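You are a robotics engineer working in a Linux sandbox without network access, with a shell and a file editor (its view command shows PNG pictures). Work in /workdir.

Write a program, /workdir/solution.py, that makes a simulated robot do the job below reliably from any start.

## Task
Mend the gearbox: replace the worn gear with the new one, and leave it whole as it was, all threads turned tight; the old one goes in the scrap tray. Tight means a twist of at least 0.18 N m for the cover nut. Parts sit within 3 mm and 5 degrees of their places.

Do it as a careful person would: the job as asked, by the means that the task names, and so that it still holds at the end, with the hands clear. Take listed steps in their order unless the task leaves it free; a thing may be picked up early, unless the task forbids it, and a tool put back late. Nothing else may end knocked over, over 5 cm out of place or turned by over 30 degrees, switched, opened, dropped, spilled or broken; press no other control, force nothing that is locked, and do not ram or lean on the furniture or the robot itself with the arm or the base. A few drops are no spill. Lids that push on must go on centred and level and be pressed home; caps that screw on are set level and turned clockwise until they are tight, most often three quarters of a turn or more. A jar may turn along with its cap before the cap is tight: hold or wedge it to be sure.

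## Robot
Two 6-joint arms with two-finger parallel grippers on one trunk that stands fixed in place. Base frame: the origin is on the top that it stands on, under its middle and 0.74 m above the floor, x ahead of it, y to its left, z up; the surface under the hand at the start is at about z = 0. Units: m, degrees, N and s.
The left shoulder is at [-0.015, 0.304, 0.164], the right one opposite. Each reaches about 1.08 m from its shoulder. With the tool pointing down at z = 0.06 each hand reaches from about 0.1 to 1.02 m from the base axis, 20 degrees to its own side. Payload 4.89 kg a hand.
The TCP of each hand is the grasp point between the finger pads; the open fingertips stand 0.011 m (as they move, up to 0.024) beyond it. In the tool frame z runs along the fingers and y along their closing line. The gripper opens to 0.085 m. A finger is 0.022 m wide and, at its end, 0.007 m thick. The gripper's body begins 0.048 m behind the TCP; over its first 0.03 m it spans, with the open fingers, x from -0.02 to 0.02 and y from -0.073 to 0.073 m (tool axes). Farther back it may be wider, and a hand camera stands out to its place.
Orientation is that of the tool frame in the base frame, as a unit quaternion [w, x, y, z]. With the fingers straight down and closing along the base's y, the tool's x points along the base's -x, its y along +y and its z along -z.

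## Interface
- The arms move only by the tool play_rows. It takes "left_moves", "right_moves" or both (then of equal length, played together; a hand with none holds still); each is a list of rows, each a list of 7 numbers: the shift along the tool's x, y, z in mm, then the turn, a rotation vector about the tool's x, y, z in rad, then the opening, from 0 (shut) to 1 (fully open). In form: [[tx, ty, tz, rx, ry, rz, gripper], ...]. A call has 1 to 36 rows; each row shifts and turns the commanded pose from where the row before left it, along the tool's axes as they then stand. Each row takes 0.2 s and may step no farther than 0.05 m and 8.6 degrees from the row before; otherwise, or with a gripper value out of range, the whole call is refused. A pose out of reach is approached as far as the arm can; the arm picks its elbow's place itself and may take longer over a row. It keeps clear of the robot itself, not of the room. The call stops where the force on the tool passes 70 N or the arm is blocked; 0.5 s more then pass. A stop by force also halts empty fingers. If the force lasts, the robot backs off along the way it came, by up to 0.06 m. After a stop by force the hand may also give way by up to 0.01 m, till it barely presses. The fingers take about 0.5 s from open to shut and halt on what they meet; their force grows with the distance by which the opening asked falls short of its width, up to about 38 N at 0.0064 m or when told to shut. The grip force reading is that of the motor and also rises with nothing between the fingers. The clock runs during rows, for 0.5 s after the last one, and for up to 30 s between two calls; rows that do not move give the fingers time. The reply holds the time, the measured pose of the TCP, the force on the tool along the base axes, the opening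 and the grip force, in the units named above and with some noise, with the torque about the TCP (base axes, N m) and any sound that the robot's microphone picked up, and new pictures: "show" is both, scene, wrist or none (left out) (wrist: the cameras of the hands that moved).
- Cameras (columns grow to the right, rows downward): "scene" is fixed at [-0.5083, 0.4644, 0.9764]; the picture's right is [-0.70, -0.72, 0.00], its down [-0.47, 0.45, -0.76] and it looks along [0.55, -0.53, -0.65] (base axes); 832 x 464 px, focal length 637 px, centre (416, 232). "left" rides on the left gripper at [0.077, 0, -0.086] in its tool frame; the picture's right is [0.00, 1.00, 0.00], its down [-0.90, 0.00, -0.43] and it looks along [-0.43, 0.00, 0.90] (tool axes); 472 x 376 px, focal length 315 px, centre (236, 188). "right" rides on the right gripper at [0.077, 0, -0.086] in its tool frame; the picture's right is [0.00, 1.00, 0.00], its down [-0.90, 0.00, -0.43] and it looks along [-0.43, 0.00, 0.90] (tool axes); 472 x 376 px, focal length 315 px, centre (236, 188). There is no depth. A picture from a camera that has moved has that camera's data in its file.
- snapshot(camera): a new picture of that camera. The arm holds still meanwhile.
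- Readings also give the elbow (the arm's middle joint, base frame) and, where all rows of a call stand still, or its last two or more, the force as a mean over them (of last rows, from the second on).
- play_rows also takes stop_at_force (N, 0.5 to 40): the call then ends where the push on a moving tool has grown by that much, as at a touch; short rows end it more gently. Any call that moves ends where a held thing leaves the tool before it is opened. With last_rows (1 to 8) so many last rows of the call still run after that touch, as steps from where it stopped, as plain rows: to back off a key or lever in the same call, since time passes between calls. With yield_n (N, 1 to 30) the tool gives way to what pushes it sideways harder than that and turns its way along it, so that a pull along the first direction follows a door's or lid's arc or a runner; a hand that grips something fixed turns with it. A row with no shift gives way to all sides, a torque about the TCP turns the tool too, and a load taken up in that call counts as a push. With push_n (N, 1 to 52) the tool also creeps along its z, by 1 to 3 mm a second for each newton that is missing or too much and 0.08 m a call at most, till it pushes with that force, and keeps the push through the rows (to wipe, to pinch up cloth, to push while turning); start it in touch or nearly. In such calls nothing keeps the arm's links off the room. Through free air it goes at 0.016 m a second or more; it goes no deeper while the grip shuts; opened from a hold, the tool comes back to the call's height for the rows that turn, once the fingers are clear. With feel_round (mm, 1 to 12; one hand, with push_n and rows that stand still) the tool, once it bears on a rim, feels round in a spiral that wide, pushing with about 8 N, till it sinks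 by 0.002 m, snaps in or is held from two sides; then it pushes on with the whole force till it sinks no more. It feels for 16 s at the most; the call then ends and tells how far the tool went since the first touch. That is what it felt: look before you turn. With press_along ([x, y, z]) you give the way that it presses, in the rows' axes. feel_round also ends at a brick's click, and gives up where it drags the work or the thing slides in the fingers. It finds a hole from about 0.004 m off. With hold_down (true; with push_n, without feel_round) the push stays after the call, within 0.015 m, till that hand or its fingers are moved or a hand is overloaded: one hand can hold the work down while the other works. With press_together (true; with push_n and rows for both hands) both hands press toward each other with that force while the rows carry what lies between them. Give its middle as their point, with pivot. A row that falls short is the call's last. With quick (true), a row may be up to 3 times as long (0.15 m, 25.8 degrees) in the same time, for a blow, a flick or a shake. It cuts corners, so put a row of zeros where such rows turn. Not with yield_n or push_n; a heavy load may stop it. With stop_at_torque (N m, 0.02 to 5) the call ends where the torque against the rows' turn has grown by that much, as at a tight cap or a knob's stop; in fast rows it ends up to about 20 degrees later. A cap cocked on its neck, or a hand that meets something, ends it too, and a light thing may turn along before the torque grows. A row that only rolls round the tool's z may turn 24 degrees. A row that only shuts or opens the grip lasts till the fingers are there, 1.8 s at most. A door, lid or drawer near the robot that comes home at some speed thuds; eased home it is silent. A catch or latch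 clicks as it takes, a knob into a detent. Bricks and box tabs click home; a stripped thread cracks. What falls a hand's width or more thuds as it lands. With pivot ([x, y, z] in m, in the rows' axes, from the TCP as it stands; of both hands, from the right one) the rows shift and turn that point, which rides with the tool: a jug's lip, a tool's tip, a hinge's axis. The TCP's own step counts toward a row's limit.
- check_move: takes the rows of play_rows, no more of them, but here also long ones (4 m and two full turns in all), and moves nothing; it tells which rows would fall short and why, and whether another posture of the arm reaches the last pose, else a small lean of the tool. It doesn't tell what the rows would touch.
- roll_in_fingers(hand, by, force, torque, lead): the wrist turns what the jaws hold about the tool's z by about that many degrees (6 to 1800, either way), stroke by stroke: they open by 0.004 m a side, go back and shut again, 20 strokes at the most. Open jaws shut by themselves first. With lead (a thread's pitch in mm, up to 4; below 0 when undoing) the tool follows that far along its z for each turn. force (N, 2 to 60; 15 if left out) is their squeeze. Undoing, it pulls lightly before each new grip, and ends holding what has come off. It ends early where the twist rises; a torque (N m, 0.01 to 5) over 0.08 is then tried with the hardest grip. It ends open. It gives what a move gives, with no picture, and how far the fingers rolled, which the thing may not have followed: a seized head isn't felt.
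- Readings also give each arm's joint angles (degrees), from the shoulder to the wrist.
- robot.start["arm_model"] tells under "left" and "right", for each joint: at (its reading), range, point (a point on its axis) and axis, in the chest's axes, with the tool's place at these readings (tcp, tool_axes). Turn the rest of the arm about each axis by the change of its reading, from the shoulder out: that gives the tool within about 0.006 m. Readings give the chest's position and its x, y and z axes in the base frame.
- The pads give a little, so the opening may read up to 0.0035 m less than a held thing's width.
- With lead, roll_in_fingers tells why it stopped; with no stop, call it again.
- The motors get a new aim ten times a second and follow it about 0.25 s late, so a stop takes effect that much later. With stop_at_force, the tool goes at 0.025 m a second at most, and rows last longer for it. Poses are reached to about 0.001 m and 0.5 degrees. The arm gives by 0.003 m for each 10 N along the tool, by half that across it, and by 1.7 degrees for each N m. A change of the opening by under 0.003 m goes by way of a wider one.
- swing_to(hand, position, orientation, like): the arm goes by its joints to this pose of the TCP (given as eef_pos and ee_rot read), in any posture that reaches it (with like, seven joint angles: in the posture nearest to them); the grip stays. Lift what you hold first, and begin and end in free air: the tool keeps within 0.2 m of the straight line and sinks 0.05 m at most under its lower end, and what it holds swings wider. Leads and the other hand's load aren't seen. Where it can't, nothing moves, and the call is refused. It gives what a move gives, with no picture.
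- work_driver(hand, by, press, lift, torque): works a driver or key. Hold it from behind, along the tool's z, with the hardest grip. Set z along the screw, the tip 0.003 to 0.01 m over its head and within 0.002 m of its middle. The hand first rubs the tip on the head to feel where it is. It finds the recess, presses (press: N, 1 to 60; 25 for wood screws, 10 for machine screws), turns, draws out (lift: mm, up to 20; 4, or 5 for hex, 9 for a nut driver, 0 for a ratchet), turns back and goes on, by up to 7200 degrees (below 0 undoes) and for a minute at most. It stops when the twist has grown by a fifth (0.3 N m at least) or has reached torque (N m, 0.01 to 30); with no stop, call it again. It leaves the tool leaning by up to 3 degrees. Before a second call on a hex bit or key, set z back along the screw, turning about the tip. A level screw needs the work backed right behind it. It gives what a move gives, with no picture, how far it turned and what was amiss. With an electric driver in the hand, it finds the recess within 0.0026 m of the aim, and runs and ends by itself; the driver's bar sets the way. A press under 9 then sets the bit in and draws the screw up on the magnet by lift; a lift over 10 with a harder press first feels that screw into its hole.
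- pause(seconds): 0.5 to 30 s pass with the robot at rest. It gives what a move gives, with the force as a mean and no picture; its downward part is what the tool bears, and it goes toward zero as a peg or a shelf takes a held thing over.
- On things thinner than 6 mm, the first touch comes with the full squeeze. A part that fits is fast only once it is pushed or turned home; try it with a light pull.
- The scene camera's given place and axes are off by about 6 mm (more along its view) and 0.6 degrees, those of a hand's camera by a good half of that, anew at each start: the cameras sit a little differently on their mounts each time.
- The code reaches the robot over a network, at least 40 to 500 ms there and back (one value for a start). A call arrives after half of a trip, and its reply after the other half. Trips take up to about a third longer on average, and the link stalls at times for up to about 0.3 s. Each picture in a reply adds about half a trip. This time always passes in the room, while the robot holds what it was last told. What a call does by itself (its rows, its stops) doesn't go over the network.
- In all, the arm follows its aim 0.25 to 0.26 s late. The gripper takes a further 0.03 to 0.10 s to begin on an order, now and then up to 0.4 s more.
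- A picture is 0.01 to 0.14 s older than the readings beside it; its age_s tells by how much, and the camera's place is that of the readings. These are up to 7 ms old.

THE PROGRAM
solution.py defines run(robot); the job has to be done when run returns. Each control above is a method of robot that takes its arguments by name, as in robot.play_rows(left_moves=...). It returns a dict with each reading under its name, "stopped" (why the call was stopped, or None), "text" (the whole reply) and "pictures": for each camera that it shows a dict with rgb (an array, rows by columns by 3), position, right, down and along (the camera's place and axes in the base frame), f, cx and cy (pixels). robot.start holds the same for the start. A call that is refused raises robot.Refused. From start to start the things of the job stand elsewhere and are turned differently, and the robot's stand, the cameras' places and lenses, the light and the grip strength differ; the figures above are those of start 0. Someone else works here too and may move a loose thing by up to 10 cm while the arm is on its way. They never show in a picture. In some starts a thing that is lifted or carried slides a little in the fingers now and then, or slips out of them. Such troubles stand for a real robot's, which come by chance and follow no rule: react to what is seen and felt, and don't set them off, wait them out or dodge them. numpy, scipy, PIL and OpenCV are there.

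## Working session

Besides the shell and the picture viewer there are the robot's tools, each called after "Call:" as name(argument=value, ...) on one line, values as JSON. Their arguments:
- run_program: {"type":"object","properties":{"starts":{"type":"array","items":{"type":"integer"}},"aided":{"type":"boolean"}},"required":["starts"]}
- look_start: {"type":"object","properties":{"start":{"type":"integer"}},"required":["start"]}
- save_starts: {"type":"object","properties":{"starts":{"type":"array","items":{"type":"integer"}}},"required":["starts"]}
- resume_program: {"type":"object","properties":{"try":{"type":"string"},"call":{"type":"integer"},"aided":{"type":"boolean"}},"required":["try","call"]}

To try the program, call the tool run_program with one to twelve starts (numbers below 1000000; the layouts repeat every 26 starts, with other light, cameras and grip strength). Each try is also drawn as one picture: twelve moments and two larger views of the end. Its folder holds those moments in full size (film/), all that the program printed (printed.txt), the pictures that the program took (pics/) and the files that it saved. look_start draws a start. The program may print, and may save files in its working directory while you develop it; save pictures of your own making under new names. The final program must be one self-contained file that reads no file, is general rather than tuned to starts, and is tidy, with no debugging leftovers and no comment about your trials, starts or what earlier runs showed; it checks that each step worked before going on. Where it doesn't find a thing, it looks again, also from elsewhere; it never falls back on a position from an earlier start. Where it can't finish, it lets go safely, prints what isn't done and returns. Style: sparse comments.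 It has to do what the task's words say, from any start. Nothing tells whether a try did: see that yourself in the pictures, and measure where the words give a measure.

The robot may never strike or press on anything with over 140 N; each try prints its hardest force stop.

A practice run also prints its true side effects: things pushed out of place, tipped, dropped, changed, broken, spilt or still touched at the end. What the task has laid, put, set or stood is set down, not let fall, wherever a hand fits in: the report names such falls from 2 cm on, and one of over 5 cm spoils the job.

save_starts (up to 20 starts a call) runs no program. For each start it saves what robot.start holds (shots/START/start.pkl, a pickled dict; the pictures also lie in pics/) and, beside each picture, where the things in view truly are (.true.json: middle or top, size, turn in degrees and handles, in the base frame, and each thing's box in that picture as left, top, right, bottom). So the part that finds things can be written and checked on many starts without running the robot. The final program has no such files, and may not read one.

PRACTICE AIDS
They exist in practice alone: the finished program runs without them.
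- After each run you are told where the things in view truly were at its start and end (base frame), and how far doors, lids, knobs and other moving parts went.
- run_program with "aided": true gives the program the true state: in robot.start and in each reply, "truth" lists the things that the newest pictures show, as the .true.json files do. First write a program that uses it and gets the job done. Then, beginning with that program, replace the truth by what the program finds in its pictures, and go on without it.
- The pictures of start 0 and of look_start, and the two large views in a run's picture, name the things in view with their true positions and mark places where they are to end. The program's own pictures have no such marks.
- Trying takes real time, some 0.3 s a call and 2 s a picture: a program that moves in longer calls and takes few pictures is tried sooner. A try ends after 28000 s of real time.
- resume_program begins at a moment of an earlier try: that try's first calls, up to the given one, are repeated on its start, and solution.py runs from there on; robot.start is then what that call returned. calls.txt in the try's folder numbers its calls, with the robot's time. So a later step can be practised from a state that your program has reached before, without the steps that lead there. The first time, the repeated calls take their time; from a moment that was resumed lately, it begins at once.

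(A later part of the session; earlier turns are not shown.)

```bash
cd /workdir && awk '/== STEP put_on cover /,0' runs/021_start82/trace.txt | cut -c1-220 | head -120
```

```text
== STEP put_on cover after call 234 clock 448.1
locate gearbox
   #236 450s l r2 show=wrist [261.3 -29.8 140.9] az-158.3 t0.3 F [-0.2, 0.0, -0.2] T 0.01 w85.5 
    outline 1.00
  > measure gearbox True [211.9 -38.4   0.  291.6] err [ 0.2 -0.7] -0.4
approach cover gearbox
   #238 453s l r7 show=wrist [161.6 -60.1 378.3] az-176.8 t0.4 F [1.2, -0.8, -0.9] T 0.02 w0.0 
    match 0.77
  > spot leaflet True [170. -22.   0.   3.] err [3.4 6.8] -2.0
locate cover
   #240 457s l r10 show=wrist [ 353.9 -207.6  106.5] az179.5 t0.3 F [-0.6, -0.6, 0.0] T 0.0 w85.2 
    outline 1.00
  > measure cover True [ 296.4 -208.9    0.   269.4] err [0.4 0.1] -0.6
   #242 461s l r13  [ 296.6 -210.3  103. ] az-90.6 t0.2 F [0.4, 0.6, -0.3] T 0.02 w70.0 
grasp cover
   #243 465s l r4 stop_at=6 [ 297.7 -207.8   31.2] az-90.6 t0.2 F [0.5, 0.3, 0.7] T -0.01 w70.0 
   #244 466s l r1  [ 298.3 -209.    29.3] az-90.4 t1.2 F [2.9, 3.0, 12.5] T 0.06 w71.1 
   #245 467s l r1  [ 295.3 -209.1   21.7] az-90.8 t0.4 F [1.4, -0.2, 6.8] T -0.03 w72.1 
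   #246 468s l r1  [ 295.3 -208.8   19.7] az-90.8 t0.7 F [0.0, 0.4, 3.6] T 0.04 w72.0 
   #247 468s l r1  [ 295.7 -209.4   22.8] az-90.3 t0.4 F [-1.0, 0.6, 2.5] T 0.0 w71.3 
   #248 474s l r2  [ 296.1 -209.5   24.7] az-90.3 t0.4 F [0.56, -0.18, 6.7] T -0.02 w25.3 
!! Trouble: the fingers missed the cover.
recover
   #249 476s l r2  [ 295.8 -209.3   25.9] az-90.2 t0.2 F [-0.46, 0.35, 2.82] T 0.0 w41.9 
   #250 480s l r4 stop_at=9 [ 295.8 -208.2   95.6] az-90.3 t0.3 F [-0.7, -0.4, -0.2] T 0.03 w40.0 
locate cover
   #252 484s l r14 show=wrist [ 355.3 -210.7  108.3] az179.3 t0.3 F [-0.3, 0.7, 0.4] T -0.02 w85.3 
    outline 0.00
    match 0.82
  > spot cover True [ 328.4 -158.9    0.   269.4] err [  0.4 -17.9] -3.6
    outline 0.00
  > measure cover False [ 328.4 -158.9    0.   269.4] err [  0.4 -17.9] -3.6
   #254 490s l r24 show=wrist [ 269.9 -158.1  109.7] az-0.6 t0.3 F [-0.4, -0.4, -0.2] T -0.01 w85.3 
    outline 0.00
    match 1.00
  > spot cover True [ 326.4 -140.9    0.   272.4] err [-1.6  0.1] -0.6
    outline 1.00
  > measure cover True [ 327.7 -140.9    0.   272.5] err [-0.3  0.1] -0.5
   #256 492s l r2 show=wrist [ 268.7 -143.9  106.8] az2.5 t0.4 F [0.1, -0.8, -0.6] T -0.01 w85.3 
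    outline 1.00
  > measure cover True [ 327.7 -141.1    0.   272.4] err [-0.3 -0.1] -0.6
locate gearbox
   #258 494s l r4 show=wrist [170.5 -64.1 139.2] az21.6 t0.6 F [-0.5, -0.2, 0.5] T -0.04 w85.3 
    outline 0.83
  > measure gearbox True [211.9 -38.    0.  291.7] err [ 0.1 -0.3] -0.3
approach cover gearbox
   #260 500s l r22 show=wrist [160.8 -60.5 381.6] az-177.0 t0.4 F [0.8, 0.0, 1.0] T -0.01 w0.1 
    match 0.76
  > spot leaflet True [170. -22.   0.   3.] err [3.4 6.8] -2.0
locate cover
   #262 507s l r24 show=wrist [ 267.3 -143.7  107.9] az2.3 t0.3 F [0.2, -0.8, -0.2] T -0.02 w85.2 
    outline 1.00
  > measure cover True [ 327.5 -141.1    0.   272.5] err [-0.5 -0.1] -0.5
locate cover
   #264 509s l r2 show=wrist [ 268.7 -143.2  107.9] az2.4 t0.2 F [-0.6, -0.4, 0.0] T 0.03 w85.2 
    outline 1.00
  > measure cover True [ 327.5 -140.9    0.   272.5] err [-0.5  0.1] -0.5
rescue cover
!! Trouble: the cover is out of reach.
recover
locate gearbox
   #266 511s l r4 show=wrist [170.9 -65.6 139.2] az21.7 t0.3 F [-0.2, 0.4, -0.3] T 0.01 w85.2 
    outline 0.84
  > measure gearbox True [211.8 -38.    0.  291.7] err [ 0.1 -0.3] -0.3
approach cover gearbox
   #268 517s l r22 show=wrist [159.2 -60.1 380.7] az-176.7 t0.2 F [0.5, 0.1, -0.1] T -0.03 w0.0 
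    match 0.75
  > spot leaflet True [170. -20.   0.   3.] err [3.4 8.8] -2.0
locate cover
   #270 521s l r10 show=wrist [ 385.3 -138.2  106.6] az-177.6 t0.1 F [0.3, -1.1, -0.2] T -0.02 w85.2 
    outline 1.00
  > measure cover True [ 328.1 -141.3    0.   272.6] err [ 0.1 -0.3] -0.4
locate cover
   #272 527s l r24 show=wrist [ 270.  -143.1  110.5] az2.6 t0.1 F [0.0, 1.0, 0.3] T -0.04 w85.2 
    outline 1.00
  > measure cover True [ 327.7 -141.     0.   272.4] err [-0.3  0. ] -0.6
rescue cover
!! Trouble: the cover is out of reach.
recover
locate gearbox
   #274 529s l r4 show=wrist [171.2 -65.8 140.1] az21.6 t0.2 F [0.4, 0.3, -0.8] T 0.0 w85.2 
    outline 0.82
  > measure gearbox True [211.7 -37.7   0.  291.6] err [-0. -0.] -0.4
approach cover gearbox
   #276 535s l r22 show=wrist [158.5 -58.  379.2] az-176.9 t0.1 F [0.4, -0.4, 0.1] T -0.03 w0.0 
    match 0.75
  > spot leaflet True [170. -20.   0.   3.] err [3.4 8.8] -2.0
locate cover
   #278 539s l r10 show=wrist [ 386.2 -140.2  107.6] az-177.6 t0.3 F [-0.8, 0.4, -0.2] T 0.02 w85.2 
    outline 1.00
  > measure cover True [ 328.2 -141.5    0.   272.6] err [ 0.2 -0.5] -0.4
locate cover
   #280 545s l r24 show=wrist [ 269.2 -143.8  107.4] az2.7 t0.3 F [-0.3, -0.3, 0.3] T 0.02 w85.2 
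    outline 1.00
  > measure cover True [ 327.4 -140.8    0.   272.5] err [-0.6  0.2] -0.5
rescue cover
!! Trouble: the cover is out of reach.
recover
locate gearbox
   #282 548s l r4 show=wrist [172.5 -64.1 140.9] az21.4 t0.3 F [-0.9, 0.2, 0.6] T 0.02 w85.2 
    outline 0.87
  > measure gearbox True [211.8 -37.9   0.  291.8] err [ 0.1 -0.3] -0.2
approach cover gearbox
   #284 553s l r22 show=wrist [157.9 -59.1 378.9] az-177.0 t0.0 F [0.4, 0.9, 0.7] T 0.0 w0.2 
    match 0.75
  > spot leaflet True [170. -22.   0.   3.] err [3.4 6.8] -2.0
locate cover
   #286 557s l r10 show=wrist [ 386.4 -140.9  108. ] az-177.8 t0.3 F [0.9, -0.3, -0.2] T 0.02 w85.1 
    outline 1.00
  > measure cover True [ 328.2 -141.5    0.   272.5] err [ 0.2 -0.5] -0.5
locate cover
   #288 564s l r24 show=wrist [ 268.2 -143.6  108.8] az2.6 t0.5 F [-0.4, 0.7, 0.0] T 0.03 w85.1 
    outline 1.00
  > measure cover True [ 327.6 -141.     0.   272.5] err [-0.4  0. ] -0.5
rescue cover
!! Trouble: the cover is out of reach.
recover
locate gearbox
   #290 566s l r4 show=wrist [171.3 -66.3 141.3] az21.7 t0.1 F [0.2, -0.1, -0.6] T 0.0 w85.1 
    outline 0.87
```

View /workdir/runs/021_start82/film.png

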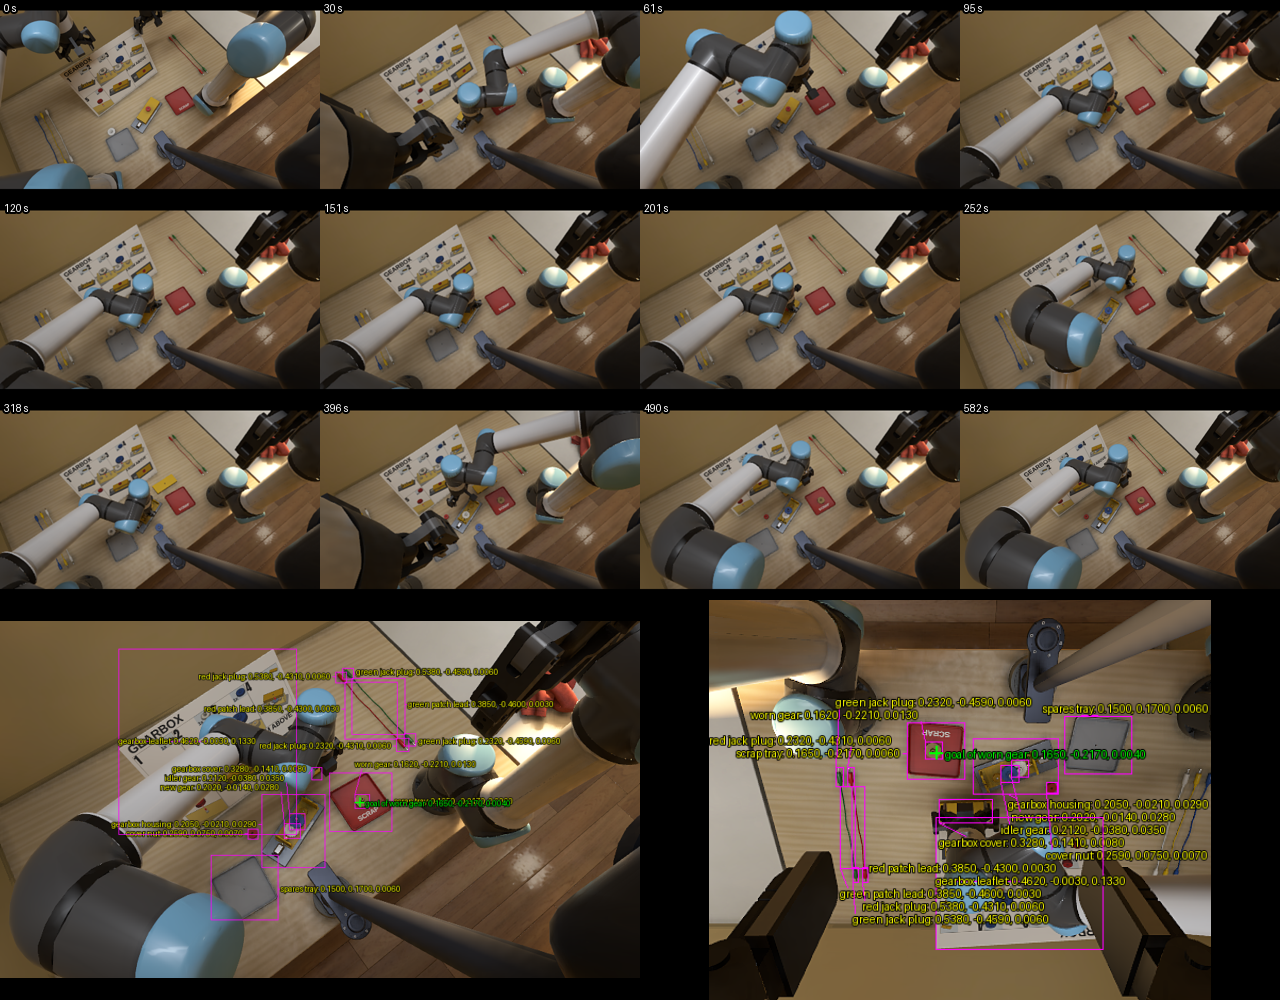

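```bash
cd /workdir && grep -n -B14 -A28 '!! Trouble' runs/021_start58/trace.txt | cut -c1-230; echo; grep -n -i 'stop.*70\|force' runs/021_start58/trace.txt | cut -c1-260 | head
```

```text
268-    teeth 0.93 [122.6 128.6  10. ]
269-  > measure idler True [122.6 128.6   0.    0. ] err [-0.4 -0.4] -89.0
270-   #211 395s r r3 show=wrist [179.7 129.3 100.3] az179.9 t0.0 F [0.4, 0.6, 0.2] T -0.02 w85.3 stops so far: 1, the hardest at 70 N
271-    teeth 0.93 [122.3 128.6  10. ]
272-  > measure idler True [122.3 128.6   0.    0. ] err [-0.7 -0.4] -89.0
273-   #213 398s r r11  [121.1 126.7 100.8] az105.1 t0.2 F [0.8, -0.4, -1.1] T 0.01 w26.4 stops so far: 1, the hardest at 70 N
274-grasp idler
275-   #214 402s r r4 stop_at=6 [123.1 128.7  40.2] az105.2 t0.2 F [0.0, 0.1, 0.0] T 0.01 w26.4 stops so far: 1, the hardest at 70 N
276-   #215 403s r r1  [122.  129.   40.2] az105.2 t0.1 F [-0.8, 0.0, -0.1] T 0.04 w26.4 stops so far: 1, the hardest at 70 N
277-   #216 404s r r1  [122.  128.2  40.1] az105.2 t0.4 F [-0.4, 0.6, -0.4] T -0.04 w26.4 stops so far: 1, the hardest at 70 N
278-   #217 406s r r8 push_n=3 [122.1 128.3  31.4] az105.2 t0.2 F [-0.11, -0.02, 0.0] T 0.02 w26.4 stops so far: 1, the hardest at 70 N
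279-   #218 407s r r3 push_n=3 [122.2 128.4  28. ] az105.2 t0.4 F [-0.01, 0.24, 0.15] T 0.0 w26.4 stops so far: 1, the hardest at 70 N
280-   #219 408s r r1  [122.  127.6  29.9] az105.2 t0.2 F [0.0, 0.4, 0.3] T -0.01 w26.4 stops so far: 1, the hardest at 70 N
281-   #220 410s r r2  [122.  127.6  29.8] az105.2 t0.2 F [0.15, 0.2, 0.09] T -0.01 w0.0 stops so far: 1, the hardest at 70 N
282:!! Trouble: the fingers missed the idler.
283-recover
284-   #221 411s r r2  [122.  127.6  29.8] az105.2 t0.2 F [-0.14, -0.14, 0.02] T 0.0 w14.1 stops so far: 1, the hardest at 70 N
285-   #222 415s r r4 stop_at=9 [123.  127.9  98.7] az105.2 t0.2 F [0.6, 0.6, 0.2] T -0.01 w14.1 stops so far: 1, the hardest at 70 N
286-locate idler
287-   #224 416s r r4 show=wrist [137.3  72.1 101.2] az104.7 t0.4 F [-1.4, -0.4, -0.5] T 0.02 w85.1 stops so far: 1, the hardest at 70 N
288-    teeth 0.16 [106.3 127.8  10. ]
289-    teeth 0.89 [ 65.1 126.2  10. ]
290-  > measure idler True [ 65.1 126.2   0.    0. ] err [ 0.1 -0.8] -89.0
291-   #226 421s r r3 show=wrist [ 77.8  74.  102.2] az105.3 t0.5 F [0.5, 0.8, 0.1] T 0.01 w85.1 stops so far: 1, the hardest at 70 N
292-    teeth 0.91 [ 64.5 127.1  10. ]
293-  > measure idler True [ 64.5 127.1   0.    0. ] err [-0.5  0.1] -89.0
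294-locate gearbox
295-   #228 424s r r12 show=wrist [210.4  30.9 135.3] az-171.2 t0.3 F [0.5, 0.4, -0.8] T 0.01 w85.1 stops so far: 1, the hardest at 70 N
296-    outline 0.89
297-  > measure gearbox True [162.4  14.7   0.   99.3] err [-0.8 -0.1] 0.3
298-approach idler gearbox
299-locate idler
300-   #230 427s r r5 show=wrist [116.9 142.5 101.3] az-165.3 t0.3 F [-0.4, 0.9, 0.0] T 0.0 w85.1 stops so far: 1, the hardest at 70 N
301-    teeth 0.92 [ 64.4 126.6  10. ]
302-  > measure idler True [ 64.4 126.6   0.    0. ] err [-0.6 -0.4] -89.0
303-   #232 429s r r3  [ 66.  125.4  98.8] az-164.9 t0.2 F [0.8, 1.0, 0.1] T -0.01 w26.1 stops so far: 1, the hardest at 70 N
304-grasp idler
305-   #233 432s r r3 stop_at=6 [ 64.4 127.2  42.8] az-164.9 t0.2 F [-0.3, -0.2, 0.6] T 0.03 w26.1 stops so far: 1, the hardest at 70 N
306-   #234 433s r r1  [ 65.  127.   40.1] az-164.9 t0.4 F [-0.5, 0.6, 1.1] T 0.0 w26.1 stops so far: 1, the hardest at 70 N
307-   #235 434s r r1  [ 65.  127.   39.1] az-164.9 t0.2 F [0.7, 0.2, 0.1] T -0.01 w26.1 stops so far: 1, the hardest at 70 N
308-   #236 435s r r1  [ 63.9 126.2  39.3] az-164.9 t0.2 F [0.3, 0.6, 0.4] T -0.02 w26.1 stops so far: 1, the hardest at 70 N
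309-   #237 436s r r1  [ 65.3 126.1  40.3] az-164.9 t0.2 F [-0.9, 1.1, 0.1] T 0.01 w26.1 stops so far: 1, the hardest at 70 N
310-   #238 438s r r8 push_n=3 [ 64.8 126.1  31.8] az-164.9 t0.2 F [0.09, 0.01, -0.01] T 0.01 w26.1 stops so far: 1, the hardest at 70 N

140:   #116 226s r r2 stop_at=6 [162.1  12.6  63.1] az-80.3 t0.2 F [0.1, 1.3, -0.2] T -0.03 w70.6 
249:   #199 374s l r2  [166.2  -9.2  51. ] az-80.3 t0.2 F [-0.53, 1.39, 6.55] T 0.0 w26.3 stops so far: 1, the hardest at 70 N | stopped in row 1 (left hand): the force on the tool passed its limit at 70 N (the readings are from after the s
251:   #201 378s l r15 show=wrist [209.8  32.9 138.3] az-171.1 t0.2 F [-0.3, 0.1, 0.4] T -0.05 w85.1 stops so far: 1, the hardest at 70 N
258:   #203 380s l r2 show=wrist [208.8  31.3 141. ] az-171.1 t0.1 F [-0.6, 0.3, 0.0] T 0.0 w85.1 stops so far: 1, the hardest at 70 N
263:   #205 383s l r9  [268.3   1.3 420.6] az180.0 t0.2 F [0.4, -1.4, 0.0] T 0.0 w85.1 stops so far: 1, the hardest at 70 N
264:   #206 386s l r13  [ -9.3 156.5 705.2] az-179.9 t0.3 F [0.0, -0.7, -0.5] T 0.01 w85.1 stops so far: 1, the hardest at 70 N
266:   #207 390s r r13  [267.9  -1.1 419.6] az179.9 t0.3 F [0.3, 0.3, -0.3] T 0.0 w85.3 stops so far: 1, the hardest at 70 N
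267:   #209 393s r r9 show=wrist [181.9 130.7  98.2] az179.9 t0.1 F [-0.8, 0.5, -0.5] T 0.0 w85.3 stops so far: 1, the hardest at 70 N
270:   #211 395s r r3 show=wrist [179.7 129.3 100.3] az179.9 t0.0 F [0.4, 0.6, 0.2] T -0.02 w85.3 stops so far: 1, the hardest at 70 N
273:   #213 398s r r11  [121.1 126.7 100.8] az105.1 t0.2 F [0.8, -0.4, -1.1] T 0.01 w26.4 stops so far: 1, the hardest at 70 N
```

```bash
cd /workdir && for s in 80 93 94; do echo "=== $s"; grep -n -B10 -A14 '!! Trouble' runs/021_start$s/trace.txt | cut -c1-200; done
```

```text
=== 80
274-    teeth 0.93 [249.7 -49.   10. ]
275-  > measure idler True [249.7 -49.    0.    0. ] err [-0.3  0. ] 149.0
276-   #209 383s r r3  [250.6 -50.6 100.6] az-164.9 t0.4 F [0.7, 0.2, 0.5] T 0.0 w26.3 
277-grasp idler
278-   #210 386s r r4 stop_at=6 [250.  -48.1  40. ] az-164.9 t0.4 F [-1.0, -0.4, -0.1] T -0.02 w26.3 
279-   #211 387s r r1  [249.6 -49.2  40.4] az-164.9 t0.3 F [-0.1, -0.7, -1.1] T -0.01 w26.3 
280-   #212 389s r r8 push_n=3 [250.  -48.9  32.3] az-164.9 t0.3 F [0.2, 0.08, 0.18] T -0.03 w26.3 
281-   #213 390s r r3 push_n=3 [250.  -49.   31.8] az-164.9 t0.3 F [-0.29, 0.01, 2.04] T 0.0 w26.3 
282-   #214 391s r r1  [249.  -48.9  31.7] az-164.9 t0.3 F [1.2, 0.6, -0.2] T 0.02 w26.3 
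283-   #215 393s r r2  [249.3 -48.8  31.8] az-164.9 t0.3 F [-0.11, -0.19, 0.85] T -0.01 w0.0 
284:!! Trouble: the fingers missed the idler.
285-recover
286-   #216 394s r r2  [249.2 -48.6  32.3] az-164.9 t0.3 F [-0.22, 0.23, 1.29] T -0.04 w13.9 
287-   #217 397s r r4 stop_at=9 [250.3 -47.7 100.6] az-164.9 t0.3 F [0.3, -0.2, 1.0] T 0.02 w13.9 
288-   #219 399s r r4 show=wrist [217.1 -40.3 138.7] az171.1 t0.4 F [0.6, 0.8, 0.3] T -0.01 w85.1 
289-    outline 0.97
290-  > measure gearbox True [170.2 -22.    0.  261.1] err [0.  0.8] 0.1
291-    teeth 0.34 [170.3 -23.4  36. ]
292-  > in_seat idler False
293-locate idler
294-   #221 402s r r10 show=wrist [ 262.5 -105.4  101.3] az105.1 t0.2 F [0.2, 0.0, 0.2] T 0.02 w85.1 
295-    teeth 0.35 [259.7 -53.6  10. ]
296-    teeth 0.90 [278.  -63.8  10. ]
297-  > measure idler True [278.  -63.8   0.    0. ] err [0.  1.2] 149.0
298-   #223 406s r r3 show=wrist [ 279.2 -118.9  100.6] az89.8 t0.4 F [-0.2, -0.4, 0.3] T -0.02 w85.1 
--
363-   #268 480s l r4 stop_at=6 [  40.7 -169.3   31.1] az-119.7 t0.2 F [-0.1, -0.1, 0.4] T -0.02 w70.8 
364-   #269 481s l r1  [  40.7 -171.1   22.7] az-119.7 t0.2 F [-0.3, 0.4, -0.3] T -0.01 w70.8 
365-   #270 482s l r1  [  41.9 -170.4   23.2] az-119.8 t0.2 F [0.7, 0.3, 0.1] T 0.0 w70.8 
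366-   #271 483s l r1  [  40.9 -170.    22.7] az-119.8 t0.2 F [0.7, -0.2, -0.6] T 0.01 w70.8 
367-   #272 484s l r1  [  41.8 -170.3   23.1] az-119.3 t0.1 F [-0.7, -0.9, 0.4] T 0.04 w70.8 
368-   #273 486s l r2  [  41.8 -170.3   23.2] az-119.3 t0.0 F [-0.01, 0.28, 0.15] T 0.05 w56.1 
369-lift cover
370-   #274 487s l r1 stop_at=9 [  42.  -170.5   33.7] az-119.3 t0.0 F [0.4, 0.5, -0.5] T -0.01 w56.1 
371-insert cover
372-   #276 489s l r14  [  43.  -170.4  100.3] az-102.1 t0.3 F [0.3, 0.9, -0.4] T 0.01 w0.0 stopped in row 7 (left hand): the held thing left the tool; the commanded pose is now the measured one
373:!! Trouble: the cover slipped out of the fingers.
374-recover
375-   #277 490s l r2  [  42.1 -170.5   99.8] az-102.1 t0.3 F [0.21, 0.16, -0.09] T 0.02 w70.2 
376-locate cover
377-   #279 494s l r14 show=wrist [ 100.8 -182.6  109.2] az167.9 t0.3 F [0.9, -0.6, 0.2] T -0.03 w85.2 
378-    outline 0.11
379-    match 0.94
380-  > spot cover True [  49.  -170.5    0.   236.9] err [1.  2.5] 2.9
381-    outline 0.99
382-  > measure cover True [  47.4 -172.7    0.   234. ] err [-0.6  0.3] 0.0
383-   #281 496s l r4 show=wrist [  94.3 -208.8  107.1] az144.1 t0.5 F [-0.4, 0.0, -0.2] T -0.02 w85.2 
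384-    outline 0.99
385-  > measure cover True [  47.4 -172.7    0.   234.1] err [-0.6  0.3] 0.1
386-locate gearbox
387-   #283 498s l r6 show=wrist [214.5 -37.1 140.5] az170.6 t0.3 F [-0.2, 0.3, 0.7] T 0.02 w85.2 
=== 93
134-grasp cover
135-   #111 243s r r2 stop_at=6 [108.7  18.6  61.4] az-88.4 t0.3 F [0.4, -0.2, -0.2] T -0.02 w70.4 
136-   #112 244s r r1  [109.   19.7  56.1] az-88.3 t0.2 F [-0.1, 0.6, -1.2] T -0.01 w70.4 
137-   #113 247s r r2  [109.   19.7  56.2] az-88.3 t0.2 F [-0.15, -0.29, 0.27] T -0.01 w56.1 
138-lift cover
139-   #114 248s r r1 stop_at=9 [108.8  20.   74.1] az-88.3 t0.2 F [1.3, -0.6, 0.4] T -0.02 w56.1 
140-park cover
141-set_down cover 
142-   #116 253s r r10  [261.1 -77.9 100.4] az-89.8 t0.1 F [-0.1, -0.9, 0.1] T 0.03 w56.1 
143-   #117 257s r r4 stop_at=6 [259.  -80.9  39.9] az-89.8 t0.0 F [-0.2, 0.1, 0.3] T -0.02 w0.0 stopped in row 4 (right hand): the held thing left the tool; the commanded pose is now the measured one
144:!! Trouble: the cover slipped out of the fingers.
145-recover
146-   #118 259s r r2  [259.  -80.9  40. ] az-89.8 t0.0 F [-0.06, -0.16, -0.07] T -0.01 w70.4 
147-   #119 262s r r3 stop_at=9 [258.4 -80.8 100.4] az-89.8 t0.0 F [0.2, -0.3, 1.1] T -0.02 w70.4 
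148-locate cover
149-   #121 266s r r13 show=wrist [318.9 -80.7 107.4] az-179.8 t0.2 F [-0.1, 0.5, -0.9] T 0.0 w85.2 
150-    outline 1.00
151-  > measure cover True [262.4 -83.2   0.  260.9] err [-0.6 -0.2] 0.9
152-rescue cover
153-use right
154-   #123 270s r r12  [262.1 -83.1  99.6] az-99.0 t0.2 F [0.6, 0.9, 0.5] T -0.03 w76.3 
155-   #124 275s r r5 stop_at=4 [261.5 -83.5  16. ] az-99.1 t0.5 F [0.4, -0.3, -0.1] T -0.02 w76.3 
156-   #125 276s r r1  [261.5 -83.9  23.7] az-99.1 t0.4 F [0.2, -0.1, -0.1] T -0.02 w76.3 
157-   #126 277s r r2  [261.8 -83.7  23.8] az-99.1 t0.5 F [-0.01, 0.22, 0.22] T 0.03 w56.2 
158-   #127 281s r r4 stop_at=9 [262.4 -83.6  99.3] az-99.1 t0.2 F [-0.1, 0.9, 0.0] T -0.02 w56.2 
=== 94
328-   #249 426s l r13  [270.1  -0.9 419.1] az179.8 t0.3 F [-0.3, 0.1, 0.7] T 0.01 w85.1 
329-   #251 429s l r10 show=wrist [ 122.5 -188.8  110.7] az179.9 t0.4 F [0.0, -0.2, 0.3] T -0.02 w85.1 
330-    outline 1.00
331-  > measure cover True [  58.8 -189.3    0.   269.8] err [-0.2 -0.3] 0.8
332-   #253 433s l r13  [  57.3 -190.4   97.5] az-89.8 t0.2 F [1.1, 1.0, 0.1] T -0.01 w70.4 
333-grasp cover
334-   #254 436s l r4 stop_at=6 [  57.3 -188.6   31.4] az-89.8 t0.2 F [0.3, 0.2, -0.7] T -0.03 w70.4 
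335-   #255 437s l r1  [  59.7 -190.4   28.4] az-89.7 t1.0 F [3.1, 1.7, 9.6] T 0.03 w71.8 
336-   #256 438s l r1  [  58.6 -189.7   22.6] az-90.3 t0.1 F [1.7, -0.3, 6.2] T 0.0 w72.9 
337-   #257 444s l r2  [  57.9 -189.8   24.1] az-90.0 t1.1 F [-1.7, 1.55, 11.85] T 0.0 w26.1 
338:!! Trouble: the fingers missed the cover.
339-recover
340-   #258 445s l r2  [  57.8 -189.8   25. ] az-90.0 t0.9 F [-0.32, 0.43, 2.53] T 0.03 w43.4 
341-   #259 449s l r4 stop_at=9 [  56.6 -188.7   93.7] az-89.9 t0.2 F [0.2, -0.1, -0.4] T 0.02 w40.5 
342-locate cover
343-   #261 452s l r14 show=wrist [ 119.6 -190.8  106. ] az179.7 t0.2 F [0.4, 0.2, 0.0] T -0.03 w85.4 
344-    outline 0.00
345-    match 0.94
346-  > spot cover True [  88.8 -139.3    0.   272.8] err [-3.2 -4.3] -0.2
347-    outline 1.00
348-  > measure cover True [  91.4 -134.5    0.   273.3] err [-0.6  0.5] 0.3
349-   #263 454s l r3 show=wrist [ 147.4 -129.1  108.8] az-176.7 t0.2 F [0.0, 0.4, -1.2] T 0.0 w85.4 
350-    outline 0.95
351-  > measure cover True [  92.  -134.5    0.   273.2] err [-0.   0.5] 0.2
352-locate gearbox
```

```bash
cd /workdir && sed -n 228,262p runs/021_start58/trace.txt | cut -c1-260; grep -n '^199\|^198\|^200' runs/021_start58/calls.txt | cut -c1-300; grep -l 'passed its limit' runs/*/trace.txt
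```

```text
   #180 344s l r8  [  29.1 -157.7   99.3] az-134.9 t0.2 F [-0.9, 1.1, 0.0] T 0.0 w26.5 
grasp new gear
   #181 347s l r3 stop_at=6 [  28.3 -158.1   40.7] az-135.0 t0.3 F [0.5, -0.7, 0.0] T -0.02 w26.5 
   #182 348s l r1  [  29.1 -158.6   40.7] az-135.0 t0.2 F [-0.1, 1.0, 0.3] T -0.02 w26.5 
   #183 349s l r1  [  29.  -159.9   40.7] az-135.0 t0.3 F [-0.2, -0.4, 0.6] T 0.03 w26.5 
   #184 350s l r1  [  28.9 -159.4   39.4] az-135.0 t0.3 F [-0.4, -0.2, -1.4] T 0.0 w26.5 
   #185 352s l r8 push_n=3 [  28.9 -159.    35.6] az-135.0 t0.1 F [-0.24, 0.37, 1.96] T 0.01 w26.5 
   #186 353s l r1  [  29.9 -159.1   35.9] az-135.0 t0.2 F [0.3, -1.0, 0.2] T 0.0 w26.5 
   #187 354s l r2  [  30.2 -160.4   36.5] az-135.0 t0.2 F [0.19, -0.71, 1.95] T 0.02 w10.9 
lift new gear
   #188 356s l r1 stop_at=9 [  29.1 -159.    45.8] az-135.0 t0.3 F [0.0, 0.2, 0.0] T -0.01 w10.9 
insert new gear
   #190 359s l r10  [165.8  -9.5  97.4] az-80.3 t0.3 F [0.8, -0.1, 0.2] T 0.01 w10.5 
   #191 360s l r1 stop_at=6 [166.1 -10.8  81.3] az-80.3 t0.3 F [-0.2, 0.9, -0.2] T 0.04 w10.5 
   #192 361s l r1  [166.8 -11.2  80. ] az-80.3 t0.3 F [0.0, -0.6, 0.4] T -0.02 w10.5 
   #193 362s l r1  [168.  -10.1  80.2] az-80.3 t0.3 F [0.5, 0.4, -0.4] T -0.03 w10.5 
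   #194 363s l r1  [167.8 -11.1  80.8] az-80.3 t0.3 F [-0.1, -0.1, -0.5] T -0.02 w10.5 
   #195 364s l r1  [166.5 -10.2  80.3] az-80.3 t0.3 F [0.1, 0.4, -0.3] T 0.03 w10.5 
   #196 368s l r14 push_n=4.0,yield_n=1 [166.6 -10.7  61.4] az-80.3 t0.2 F [0.33, -0.18, -0.21] T 0.01 w10.5 
   #197 371s l r13 push_n=4.0,yield_n=1 [166.4 -10.5  51.1] az-80.3 t0.2 F [0.03, 0.01, 1.67] T 0.04 w10.5 
   #198 373s l r5 push_n=4.0,yield_n=1 [166.4 -10.5  51.1] az-80.3 t0.2 F [-0.19, 0.37, 3.59] T 0.01 w10.5 
   #199 374s l r2  [166.2  -9.2  51. ] az-80.3 t0.2 F [-0.53, 1.39, 6.55] T 0.0 w26.3 stops so far: 1, the hardest at 70 N | stopped in row 1 (left hand): the force on the tool passed its limit at 70 N (the readings are from after the s
locate gearbox
   #201 378s l r15 show=wrist [209.8  32.9 138.3] az-171.1 t0.2 F [-0.3, 0.1, 0.4] T -0.05 w85.1 stops so far: 1, the hardest at 70 N
    outline 1.00
  > measure gearbox True [162.7  14.7   0.   98.7] err [-0.5 -0. ] -0.3
    teeth 0.97 [166.7 -11.   27. ]
  > in_seat new gear True
== STEP put_on idler after call 201 clock 377.9
locate gearbox
   #203 380s l r2 show=wrist [208.8  31.3 141. ] az-171.1 t0.1 F [-0.6, 0.3, 0.0] T 0.0 w85.1 stops so far: 1, the hardest at 70 N
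    outline 1.00
  > measure gearbox True [162.4  14.5   0.   98.6] err [-0.7 -0.3] -0.4
approach idler gearbox
use right
198:198 372.8 s play_rows
199:199 373.8 s play_rows
200:200 374.1 s check_move
runs/016_start27/trace.txt
runs/017_start27/trace.txt
runs/021_start58/trace.txt
```

```bash
cd /workdir && awk '/== STEP tighten/,0' runs/021_start78/trace.txt | cut -c1-200 | tail -50
```

```text
   #423 632s r r1  [141.3 -81.7  70.6] az2.9 t0.2 F [0.17, -7.23, 14.28] T 0.03 w23.9 
   #424 633s r r1  [141.3 -81.7  70.6] az2.9 t0.2 F [0.05, -6.96, 14.55] T 0.0 w23.9 
   #425 634s r r1 push_n=14 [141.4 -81.8  70.6] az-1.1 t0.2 F [-0.5, -7.6, 14.1] T 0.1 w23.9 
   #426 634s r r1  [141.4 -81.8  70.6] az-1.3 t0.3 F [0.33, -7.56, 14.45] T 0.01 w23.9 
   #427 635s r r1  [141.4 -81.8  70.6] az-1.3 t0.3 F [0.45, -8.21, 14.39] T 0.0 w23.9 
   #428 636s r r1  [141.5 -81.8  70.6] az-1.3 t0.2 F [0.4, -7.8, 14.14] T 0.0 w23.9 
   #429 637s r r1 push_n=14 [141.5 -81.9  70.7] az-4.8 t0.3 F [0.1, -8.0, 14.6] T 0.1 w23.9 
   #430 638s r r1  [141.5 -81.9  70.7] az-4.9 t0.3 F [0.57, -7.96, 14.07] T 0.04 w23.9 
   #431 638s r r1  [141.5 -81.9  70.7] az-5.0 t0.2 F [0.35, -8.17, 14.44] T 0.03 w23.9 
   #432 639s r r1  [141.5 -81.9  70.7] az-5.0 t0.2 F [0.32, -8.22, 14.14] T 0.04 w23.9 
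   #433 640s r r1 push_n=14 [141.5 -82.1  70.7] az-8.9 t0.2 F [2.7, -11.5, 14.6] T 0.16 w23.9 
   #434 641s r r1  [141.5 -82.1  70.7] az-9.2 t0.3 F [3.22, -10.5, 14.51] T 0.1 w23.9 
   #435 642s r r1  [141.5 -82.1  70.7] az-9.2 t0.3 F [3.01, -10.18, 14.26] T 0.1 w23.9 
   #436 642s r r1  [141.5 -82.1  70.7] az-9.3 t0.3 F [2.69, -9.86, 14.34] T 0.08 w23.9 
   #437 643s r r1 push_n=14 [141.5 -82.2  70.7] az-12.7 t0.3 F [2.7, -10.2, 14.7] T 0.14 w23.6 
   #438 644s r r1  [141.5 -82.2  70.7] az-12.9 t0.3 F [3.23, -9.93, 14.34] T 0.12 w23.6 
   #439 645s r r1  [141.5 -82.2  70.7] az-13.0 t0.3 F [3.08, -9.95, 14.38] T 0.08 w23.6 
   #440 646s r r1  [141.5 -82.2  70.7] az-13.0 t0.3 F [3.39, -10.25, 14.06] T 0.11 w23.6 
   #441 646s r r1 push_n=14 [141.5 -82.3  70.6] az-17.0 t0.3 F [3.1, -10.4, 12.6] T 0.18 w23.6 
   #442 647s r r1  [141.5 -82.3  70.6] az-17.1 t0.2 F [3.29, -10.51, 14.38] T 0.1 w23.6 
   #443 648s r r1  [141.5 -82.3  70.6] az-17.1 t0.3 F [3.52, -9.0, 11.81] T -0.01 w23.6 
   #444 649s r r1  [141.4 -82.4  70.6] az-17.1 t0.3 F [3.72, -9.26, 11.49] T -0.01 w23.6 
   #445 650s r r1 push_n=14 [141.4 -82.5  70.5] az-20.9 t0.2 F [1.7, -12.1, 13.7] T 0.26 w23.6 
   #446 650s r r1  [141.4 -82.5  70.5] az-21.1 t0.2 F [1.15, -13.04, 15.18] T 0.17 w23.6 
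   #447 651s r r1  [141.4 -82.5  70.5] az-21.1 t0.1 F [1.38, -13.25, 14.83] T 0.03 w23.6 
   #448 652s r r1  [141.4 -82.5  70.5] az-21.1 t0.3 F [1.88, -12.61, 15.12] T 0.03 w23.6 
   #449 654s r r2  [141.4 -82.5  70.4] az-21.1 t0.3 F [-0.24, -0.41, 0.1] T -0.01 w40.2 
   #450 655s r r3  [140.3 -80.   68.9] az34.7 t0.2 F [1.9, 2.6, 8.0] T 0.0 w40.8 
   #451 656s r r1  [140.8 -81.3  70.8] az34.7 t0.0 F [0.6, 0.1, 0.4] T 0.02 w40.4 
   #452 656s r r1  [139.5 -80.9  75.4] az34.7 t0.1 F [0.8, 0.6, -0.1] T 0.0 w40.4 
   #453 657s r r1  [140.5 -81.5  74.5] az34.7 t0.0 F [0.1, 0.1, 1.3] T -0.03 w40.4 
   #454 658s r r1  [138.8 -80.6  75.4] az34.7 t0.1 F [0.2, -0.7, -0.5] T -0.02 w40.4 
   #455 659s r r2  [139.3 -81.6  75.2] az34.6 t0.2 F [0.46, -2.63, 0.97] T -0.08 w25.3 
   #456 660s r r33 stop_at=0.12 [139.8 -81.5  75.3] az22.1 t0.3 F [0.9, 1.5, 0.2] T 0.02 w23.4 stopped in row 4 (right hand): the torque grew by the amount asked; the commanded pose is now the measure
   #457 661s r r1 push_n=14 [140.  -81.2  75.1] az19.3 t0.4 F [-0.8, -3.6, 11.7] T 0.61 w24.0 
   #458 662s r r1  [140.  -81.2  75. ] az19.1 t0.4 F [-0.69, -3.22, 11.33] T 0.37 w24.0 
   #459 663s r r1  [140.  -81.2  75. ] az18.9 t0.3 F [-0.74, -3.26, 11.11] T 0.36 w24.0 
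   #460 664s r r1  [140.  -81.2  74.9] az18.9 t0.3 F [-1.02, -2.88, 10.88] T 0.39 w24.0 
   #461 664s r r1  [140.  -81.2  74.9] az18.9 t0.3 F [1.1, -0.1, -0.1] T 0.48 w24.0 
   #462 666s r r2  [140.  -81.2  74.9] az18.3 t0.4 F [0.14, -0.08, 0.21] T 0.02 w39.9 
locate gearbox
   #464 667s r r4 show=wrist [ 81.9 -99.  137.7] az7.6 t0.2 F [-0.7, 0.3, -0.4] T -0.02 w85.2 
    outline 0.89
  > measure gearbox True [138.5 -81.8   0.  277.4] err [0. 0.] -0.6
  > in_seat cover nut True
    outline 0.89
  > in_seat cover True
!! The cover nut is tight at 0.43 N m.
!! The gearbox is mended.
!! clock 667.2 calls 464 cpu 22
```

```bash
cd /workdir && awk '/== STEP tighten/,0' runs/021_start78/trace.txt | cut -c1-170 | grep -v ' r1  \[' | head -70; for r in 016 017; do grep -n -B6 -A2 'passed its limit' runs/${r}_start27/trace.txt | cut -c1-240; done
```

```text
== STEP tighten cover nut after call 273 clock 455.8
approach cover nut 
locate gearbox
   #275 457s r r2 show=wrist [199.7 -82.5 140. ] az-172.2 t0.0 F [0.3, -0.5, -0.1] T 0.01 w85.2 
    outline 0.85
  > measure gearbox True [140.  -81.    0.  277.8] err [ 0.2 -0.2] -1.2
   #277 459s r r3  [141.1 -82.8 101.1] az-165.3 t0.2 F [0.0, 0.0, 0.8] T 0.01 w40.1 
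   #278 460s r r1 stop_at=6 [139.5 -80.8  82.3] az-165.3 t0.2 F [0.5, -0.1, 0.2] T 0.02 w40.1 
   #279 461s r r2  [139.5 -80.8  82.1] az-165.3 t0.2 F [-0.02, 0.07, 0.02] T 0.03 w40.1 
   #280 463s r r9  [138.4 -79.1  81.9] az35.3 t0.2 F [0.0, -0.5, -0.9] T -0.01 w40.1 
   #282 465s r r2  [139.6 -81.   81. ] az34.6 t0.3 F [-0.11, -0.33, 0.33] T -0.01 w25.4 
   #283 468s r r12 stop_at=0.12 [140.1 -81.1  80.1] az134.4 t0.3 F [-0.9, 5.2, 2.6] T -0.02 w25.4 
   #284 470s r r2  [140.  -81.1  80.1] az134.4 t0.3 F [0.09, 0.24, 0.19] T 0.05 w40.6 
   #285 473s r r12  [140.4 -81.4  78.8] az35.1 t0.1 F [0.0, 0.1, -0.2] T -0.02 w40.6 
   #288 476s r r2  [139.8 -80.9  80.5] az34.9 t0.0 F [-0.45, 0.46, 0.34] T -0.01 w24.8 
   #289 479s r r12 stop_at=0.12 [140.  -81.1  79.8] az134.4 t0.3 F [3.4, -2.4, 0.0] T 0.01 w24.2 
   #290 480s r r2  [138.9 -80.5  79.7] az134.7 t0.0 F [0.66, -0.1, -0.02] T -0.03 w40.0 
   #291 483s r r12  [140.6 -80.6  79.2] az34.8 t0.2 F [0.7, 0.3, 0.0] T 0.01 w40.0 
   #296 487s r r2  [139.7 -81.1  77.6] az34.7 t0.1 F [0.29, -0.61, 0.18] T 0.01 w25.0 
   #297 490s r r12 stop_at=0.12 [140.  -81.2  76.7] az134.7 t0.1 F [2.9, 3.9, 0.2] T 0.06 w24.7 
   #298 492s r r2  [140.  -81.1  76.7] az134.5 t0.3 F [0.09, -0.05, 0.07] T 0.01 w40.5 
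   #299 495s r r12  [140.2 -81.4  76.5] az35.4 t0.4 F [0.0, 0.1, 0.2] T -0.02 w40.5 
   #304 499s r r2  [139.7 -81.3  79.1] az34.5 t0.5 F [-0.63, 0.56, 0.49] T 0.0 w25.1 
   #305 503s r r12 stop_at=0.12 [139.7 -81.   78.3] az134.5 t0.3 F [-3.4, -4.6, 0.9] T 0.02 w25.1 
   #306 504s r r2  [139.7 -81.1  78.2] az134.4 t0.1 F [-0.02, -0.21, -0.27] T 0.0 w40.3 
   #307 507s r r12  [140.1 -81.4  78.3] az35.2 t0.1 F [-1.3, 0.1, 0.0] T 0.01 w40.3 
   #308 508s r r2  [139.7 -81.1  78. ] az35.1 t0.2 F [-1.42, 0.72, 0.66] T -0.01 w25.6 
   #309 516s r r33 stop_at=0.12 [139.2 -81.   77.4] az135.0 t0.1 F [-0.9, -0.8, -0.1] T -0.02 w25.6 
   #310 517s r r2  [139.2 -81.   77.3] az135.0 t0.1 F [-0.18, 0.14, 0.01] T 0.0 w40.4 
   #311 520s r r12  [140.2 -81.7  78. ] az34.8 t0.3 F [-0.7, 0.8, 0.0] T 0.01 w40.4 
   #316 524s r r2  [139.5 -81.4  76.6] az34.4 t0.3 F [-0.83, 0.14, 0.42] T -0.01 w24.6 
   #317 531s r r33 stop_at=0.12 [139.8 -81.4  75.8] az134.4 t0.3 F [-1.8, -2.2, -0.1] T 0.0 w23.8 
   #318 533s r r2  [140.3 -80.6  76.9] az134.6 t0.3 F [-0.63, -1.06, -0.77] T 0.02 w39.4 
   #319 536s r r12  [140.5 -81.5  76. ] az34.6 t0.3 F [0.2, 0.2, 0.6] T -0.03 w39.4 
   #321 538s r r2  [139.5 -81.5  77.4] az34.4 t0.5 F [-0.41, -2.18, 0.91] T 0.01 w24.6 
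   #322 545s r r33 stop_at=0.12 [139.  -81.5  76.9] az134.6 t0.3 F [-0.1, 0.3, 0.8] T -0.02 w23.8 
   #323 546s r r2  [139.  -81.5  76.8] az134.6 t0.3 F [0.16, 0.0, 0.03] T -0.01 w40.0 
   #324 549s r r12  [139.6 -80.6  76.7] az34.7 t0.1 F [-0.3, -0.2, 0.1] T 0.03 w40.0 
   #328 553s r r2  [140.  -81.2  74.8] az34.4 t0.3 F [0.69, -2.36, 0.79] T 0.0 w25.3 
   #329 555s r r33 stop_at=0.12 [140.  -82.2  74.7] az-20.9 t0.3 F [0.2, -1.2, 0.6] T -0.08 w25.0 stopped in row 8 (right hand): the torque grew by the amount asked; the 
   #330 556s r r1 push_n=14 [140.  -82.2  74.7] az-23.9 t0.2 F [-1.2, -3.9, 12.1] T 0.17 w25.0 
   #334 559s r r1 push_n=14 [140.  -82.2  74.7] az-28.0 t0.2 F [-3.1, -5.0, 15.8] T 0.24 w25.0 
   #338 562s r r1 push_n=14 [140.  -82.3  74.6] az-31.9 t0.1 F [-1.7, -3.5, 11.2] T 0.3 w25.0 
   #342 566s r r1 push_n=14 [139.9 -82.4  74.5] az-35.9 t0.3 F [-2.4, -4.3, 15.8] T 0.32 w25.0 
   #346 569s r r1 push_n=14 [139.9 -82.4  74.4] az-39.7 t0.3 F [-1.8, -4.3, 11.8] T 0.38 w25.1 
   #350 572s r r1 push_n=14 [139.8 -82.4  74.2] az-43.5 t0.3 F [-1.5, -3.5, 15.9] T 0.42 w25.1 
   #354 575s r r1 push_n=14 [139.7 -82.3  73.6] az-47.6 t0.2 F [-1.8, -4.1, 13.6] T 0.39 w25.1 
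   #358 578s r r1 push_n=14 [139.7 -82.4  73. ] az-51.7 t0.3 F [-2.6, -4.7, 14.8] T 0.24 w25.7 
   #362 581s r r1 push_n=14 [139.6 -82.4  72.6] az-55.8 t0.3 F [-2.0, -3.8, 11.6] T 0.31 w25.7 
   #366 585s r r1 push_n=14 [139.3 -82.2  72. ] az-60.1 t0.3 F [-2.2, -3.2, 12.8] T 0.07 w25.7 
   #370 588s r r1 push_n=14 [139.2 -82.1  71.1] az-64.3 t0.3 F [-1.7, -2.7, 10.5] T 0.12 w25.0 
   #374 591s r r1 push_n=14 [139.2 -82.2  70.8] az-68.1 t0.3 F [-5.4, -1.6, 13.0] T 0.04 w25.0 
   #378 594s r r1 push_n=14 [139.2 -82.2  70.8] az-72.3 t0.4 F [-5.8, -3.7, 14.5] T 0.1 w25.0 
   #382 597s r r1 push_n=14 [139.1 -82.3  70.8] az-76.4 t0.5 F [-6.0, -2.0, 13.6] T 0.09 w25.0 
   #386 601s r r2  [139.1 -82.3  70.8] az-76.4 t0.5 F [-0.01, -0.23, 0.07] T 0.0 w39.7 
   #387 603s r r5  [140.  -81.2  68.9] az34.8 t0.4 F [-0.1, 0.5, 7.7] T -0.1 w40.0 
   #391 607s r r2  [140.2 -81.   75. ] az34.8 t0.1 F [0.4, -0.71, 0.73] T 0.08 w25.1 
   #392 607s r r33 stop_at=0.12 [140.2 -81.   75. ] az34.6 t0.1 F [0.0, 0.1, 0.2] T -0.06 w25.1 stopped in row 1 (right hand): the torque grew by the amount asked; the co
   #393 608s r r1 push_n=14 [140.5 -80.8  74.8] az31.6 t0.4 F [-0.3, -2.7, 12.5] T 0.33 w25.1 
   #397 611s r r1 push_n=14 [140.8 -80.7  74.1] az27.7 t0.4 F [-0.6, -3.3, 12.7] T 0.29 w25.6 
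   #401 615s r r1 push_n=14 [140.8 -80.9  73.6] az23.2 t0.5 F [2.3, -2.8, 13.1] T 0.25 w25.6 
   #405 618s r r1 push_n=14 [141.2 -81.1  73.3] az19.3 t0.6 F [3.9, -3.8, 12.5] T 0.2 w25.6 
   #409 621s r r1 push_n=14 [141.3 -81.   72.7] az15.1 t0.3 F [0.2, -4.9, 14.2] T 0.11 w25.2 
   #413 624s r r1 push_n=14 [141.4 -81.1  72. ] az11.0 t0.5 F [2.4, -5.6, 9.4] T 0.06 w24.6 
   #417 627s r r1 push_n=14 [141.4 -81.5  71.1] az6.9 t0.4 F [0.8, -5.9, 10.7] T 0.0 w24.6 
   #421 630s r r1 push_n=14 [141.3 -81.7  70.6] az3.0 t0.2 F [-0.6, -7.5, 13.9] T 0.05 w23.9 
   #425 634s r r1 push_n=14 [141.4 -81.8  70.6] az-1.1 t0.2 F [-0.5, -7.6, 14.1] T 0.1 w23.9 
   #429 637s r r1 push_n=14 [141.5 -81.9  70.7] az-4.8 t0.3 F [0.1, -8.0, 14.6] T 0.1 w23.9 
   #433 640s r r1 push_n=14 [141.5 -82.1  70.7] az-8.9 t0.2 F [2.7, -11.5, 14.6] T 0.16 w23.9 
   #437 643s r r1 push_n=14 [141.5 -82.2  70.7] az-12.7 t0.3 F [2.7, -10.2, 14.7] T 0.14 w23.6 
322-   #236 421s l r4  [135.2  83.   78.3] az-34.9 t0.1 F [0.35, 0.21, 0.04] T -0.03 w25.7 
323-!! Trouble: the thread of the cover nut did not take.
324-recover
325-   #237 422s l r2 stop_at=9 [134.1  83.1  78.1] az-34.8 t0.2 F [-3.7, 0.4, 1.0] T 0.01 w25.7 stopped in row 1 (left hand): the force on the tool changed by as much as was asked; the commanded pose now lies on the row's line, as far alon
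326-park cover nut
327-set_down cover nut 
328:   #239 427s l r7  [224.3  60.4  71.2] az-30.4 t0.5 F [-0.4, 1.8, -1.0] T -0.03 w23.9 stops so far: 1, the hardest at 70 N | stopped in row 7 (left hand): the force on the tool passed its limit at 70 N (the readings are from after the s
329:!! Trouble: the left hand did not get there (stopped in row 7 (left hand): the force on the tool passed its limit at 70 N (the readings are from after the stop); the commanded pose is now the measured one).
330-recover
331-   #240 429s l r2 stop_at=9 [222.5  60.2 100.5] az-30.4 t0.1 F [-0.7, 0.1, -13.2] T -0.01 w23.9 stops so far: 1, the hardest at 70 N
332-park cover nut
333-set_down cover nut 
334:   #242 433s l r4  [220.8  59.   70.9] az-29.9 t0.4 F [-0.9, -0.6, -10.8] T -0.03 w23.9 stops so far: 2, the hardest at 70 N | stopped in row 4 (left hand): the force on the tool passed its limit at 70 N (the readings are from after the
335:!! Trouble: the left hand did not get there (stopped in row 4 (left hand): the force on the tool passed its limit at 70 N (the readings are from after the stop); the commanded pose is now the measured one).
336-recover
337-   #243 434s l r2 stop_at=9 [220.8  59.5 100.3] az-29.9 t0.2 F [0.1, 0.7, -12.9] T 0.0 w23.9 stops so far: 2, the hardest at 70 N
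--
340-   #245 439s l r4  [221.4  58.9  70.3] az-29.9 t0.5 F [-10.6, 11.1, 54.1] T -0.03 w23.9 stops so far: 2, the hardest at 70 N
341-!! Trouble: the left hand did not get there (None).
342-recover
343-   #246 441s l r2 stop_at=9 [220.9  59.2  75.8] az-29.9 t0.3 F [1.0, 0.2, -13.0] T 0.01 w23.9 stops so far: 2, the hardest at 70 N
344-park cover nut
345-set_down cover nut 
346:   #248 445s l r5  [221.2  58.7  70.6] az-29.9 t0.2 F [0.0, -0.9, -13.1] T -0.03 w23.9 stops so far: 3, the hardest at 70 N | stopped in row 5 (left hand): the force on the tool passed its limit at 70 N (the readings are from after the 
347:!! Trouble: the left hand did not get there (stopped in row 5 (left hand): the force on the tool passed its limit at 70 N (the readings are from after the stop); the commanded pose is now the measured one).
348-recover
349-   #249 447s l r2 stop_at=9 [220.5  59.6 100.1] az-29.9 t0.2 F [-0.2, 0.5, -13.7] T -0.02 w23.2 stops so far: 3, the hardest at 70 N
350-park cover nut
351-set_down cover nut 
352:   #251 450s l r4  [221.6  59.1  70.7] az-29.9 t0.1 F [0.0, -0.9, -11.9] T 0.0 w23.6 stops so far: 4, the hardest at 70 N | stopped in row 4 (left hand): the force on the tool passed its limit at 70 N (the readings are from after the s
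353:!! Trouble: the left hand did not get there (stopped in row 4 (left hand): the force on the tool passed its limit at 70 N (the readings are from after the stop); the commanded pose is now the measured one).
354-!! Not done: put on the cover nut; tighten the cover nut.
355-!! clock 450.4 calls 251 cpu 31
225-  > measure new gear True [234.9 166.    0.    0. ] err [-0.1 -0. ] -54.0
226-   #172 323s l r7  [237.3 167.   98.3] az-44.4 t0.4 F [0.7, 0.7, 0.0] T -0.03 w26.5 
227-grasp new gear
228-   #173 326s l r3 stop_at=6 [234.6 166.   39.7] az-44.5 t0.1 F [-1.0, 0.8, -0.5] T 0.02 w26.0 
229-   #174 328s l r8 push_n=3 [234.3 166.3  32. ] az-44.5 t0.1 F [-0.02, -0.08, 0.2] T -0.01 w26.0 
230-   #175 330s l r3 push_n=3 [235.2 166.5  31.7] az-44.4 t0.0 F [-0.62, 0.36, 3.25] T 0.02 w26.3 
231:   #176 331s l r2  [234.9 166.7  32.5] az-44.5 t0.0 F [-1.05, 0.8, 6.19] T 0.0 w10.9 stops so far: 1, the hardest at 70 N | stopped in row 1 (left hand): the force on the tool passed its limit at 70 N (the readings are from after the s
232-lift new gear
233-   #177 332s l r1 stop_at=9 [235.6 167.4  42.5] az-44.4 t0.0 F [-0.3, -0.7, 0.1] T 0.03 w10.9 stops so far: 1, the hardest at 70 N
```

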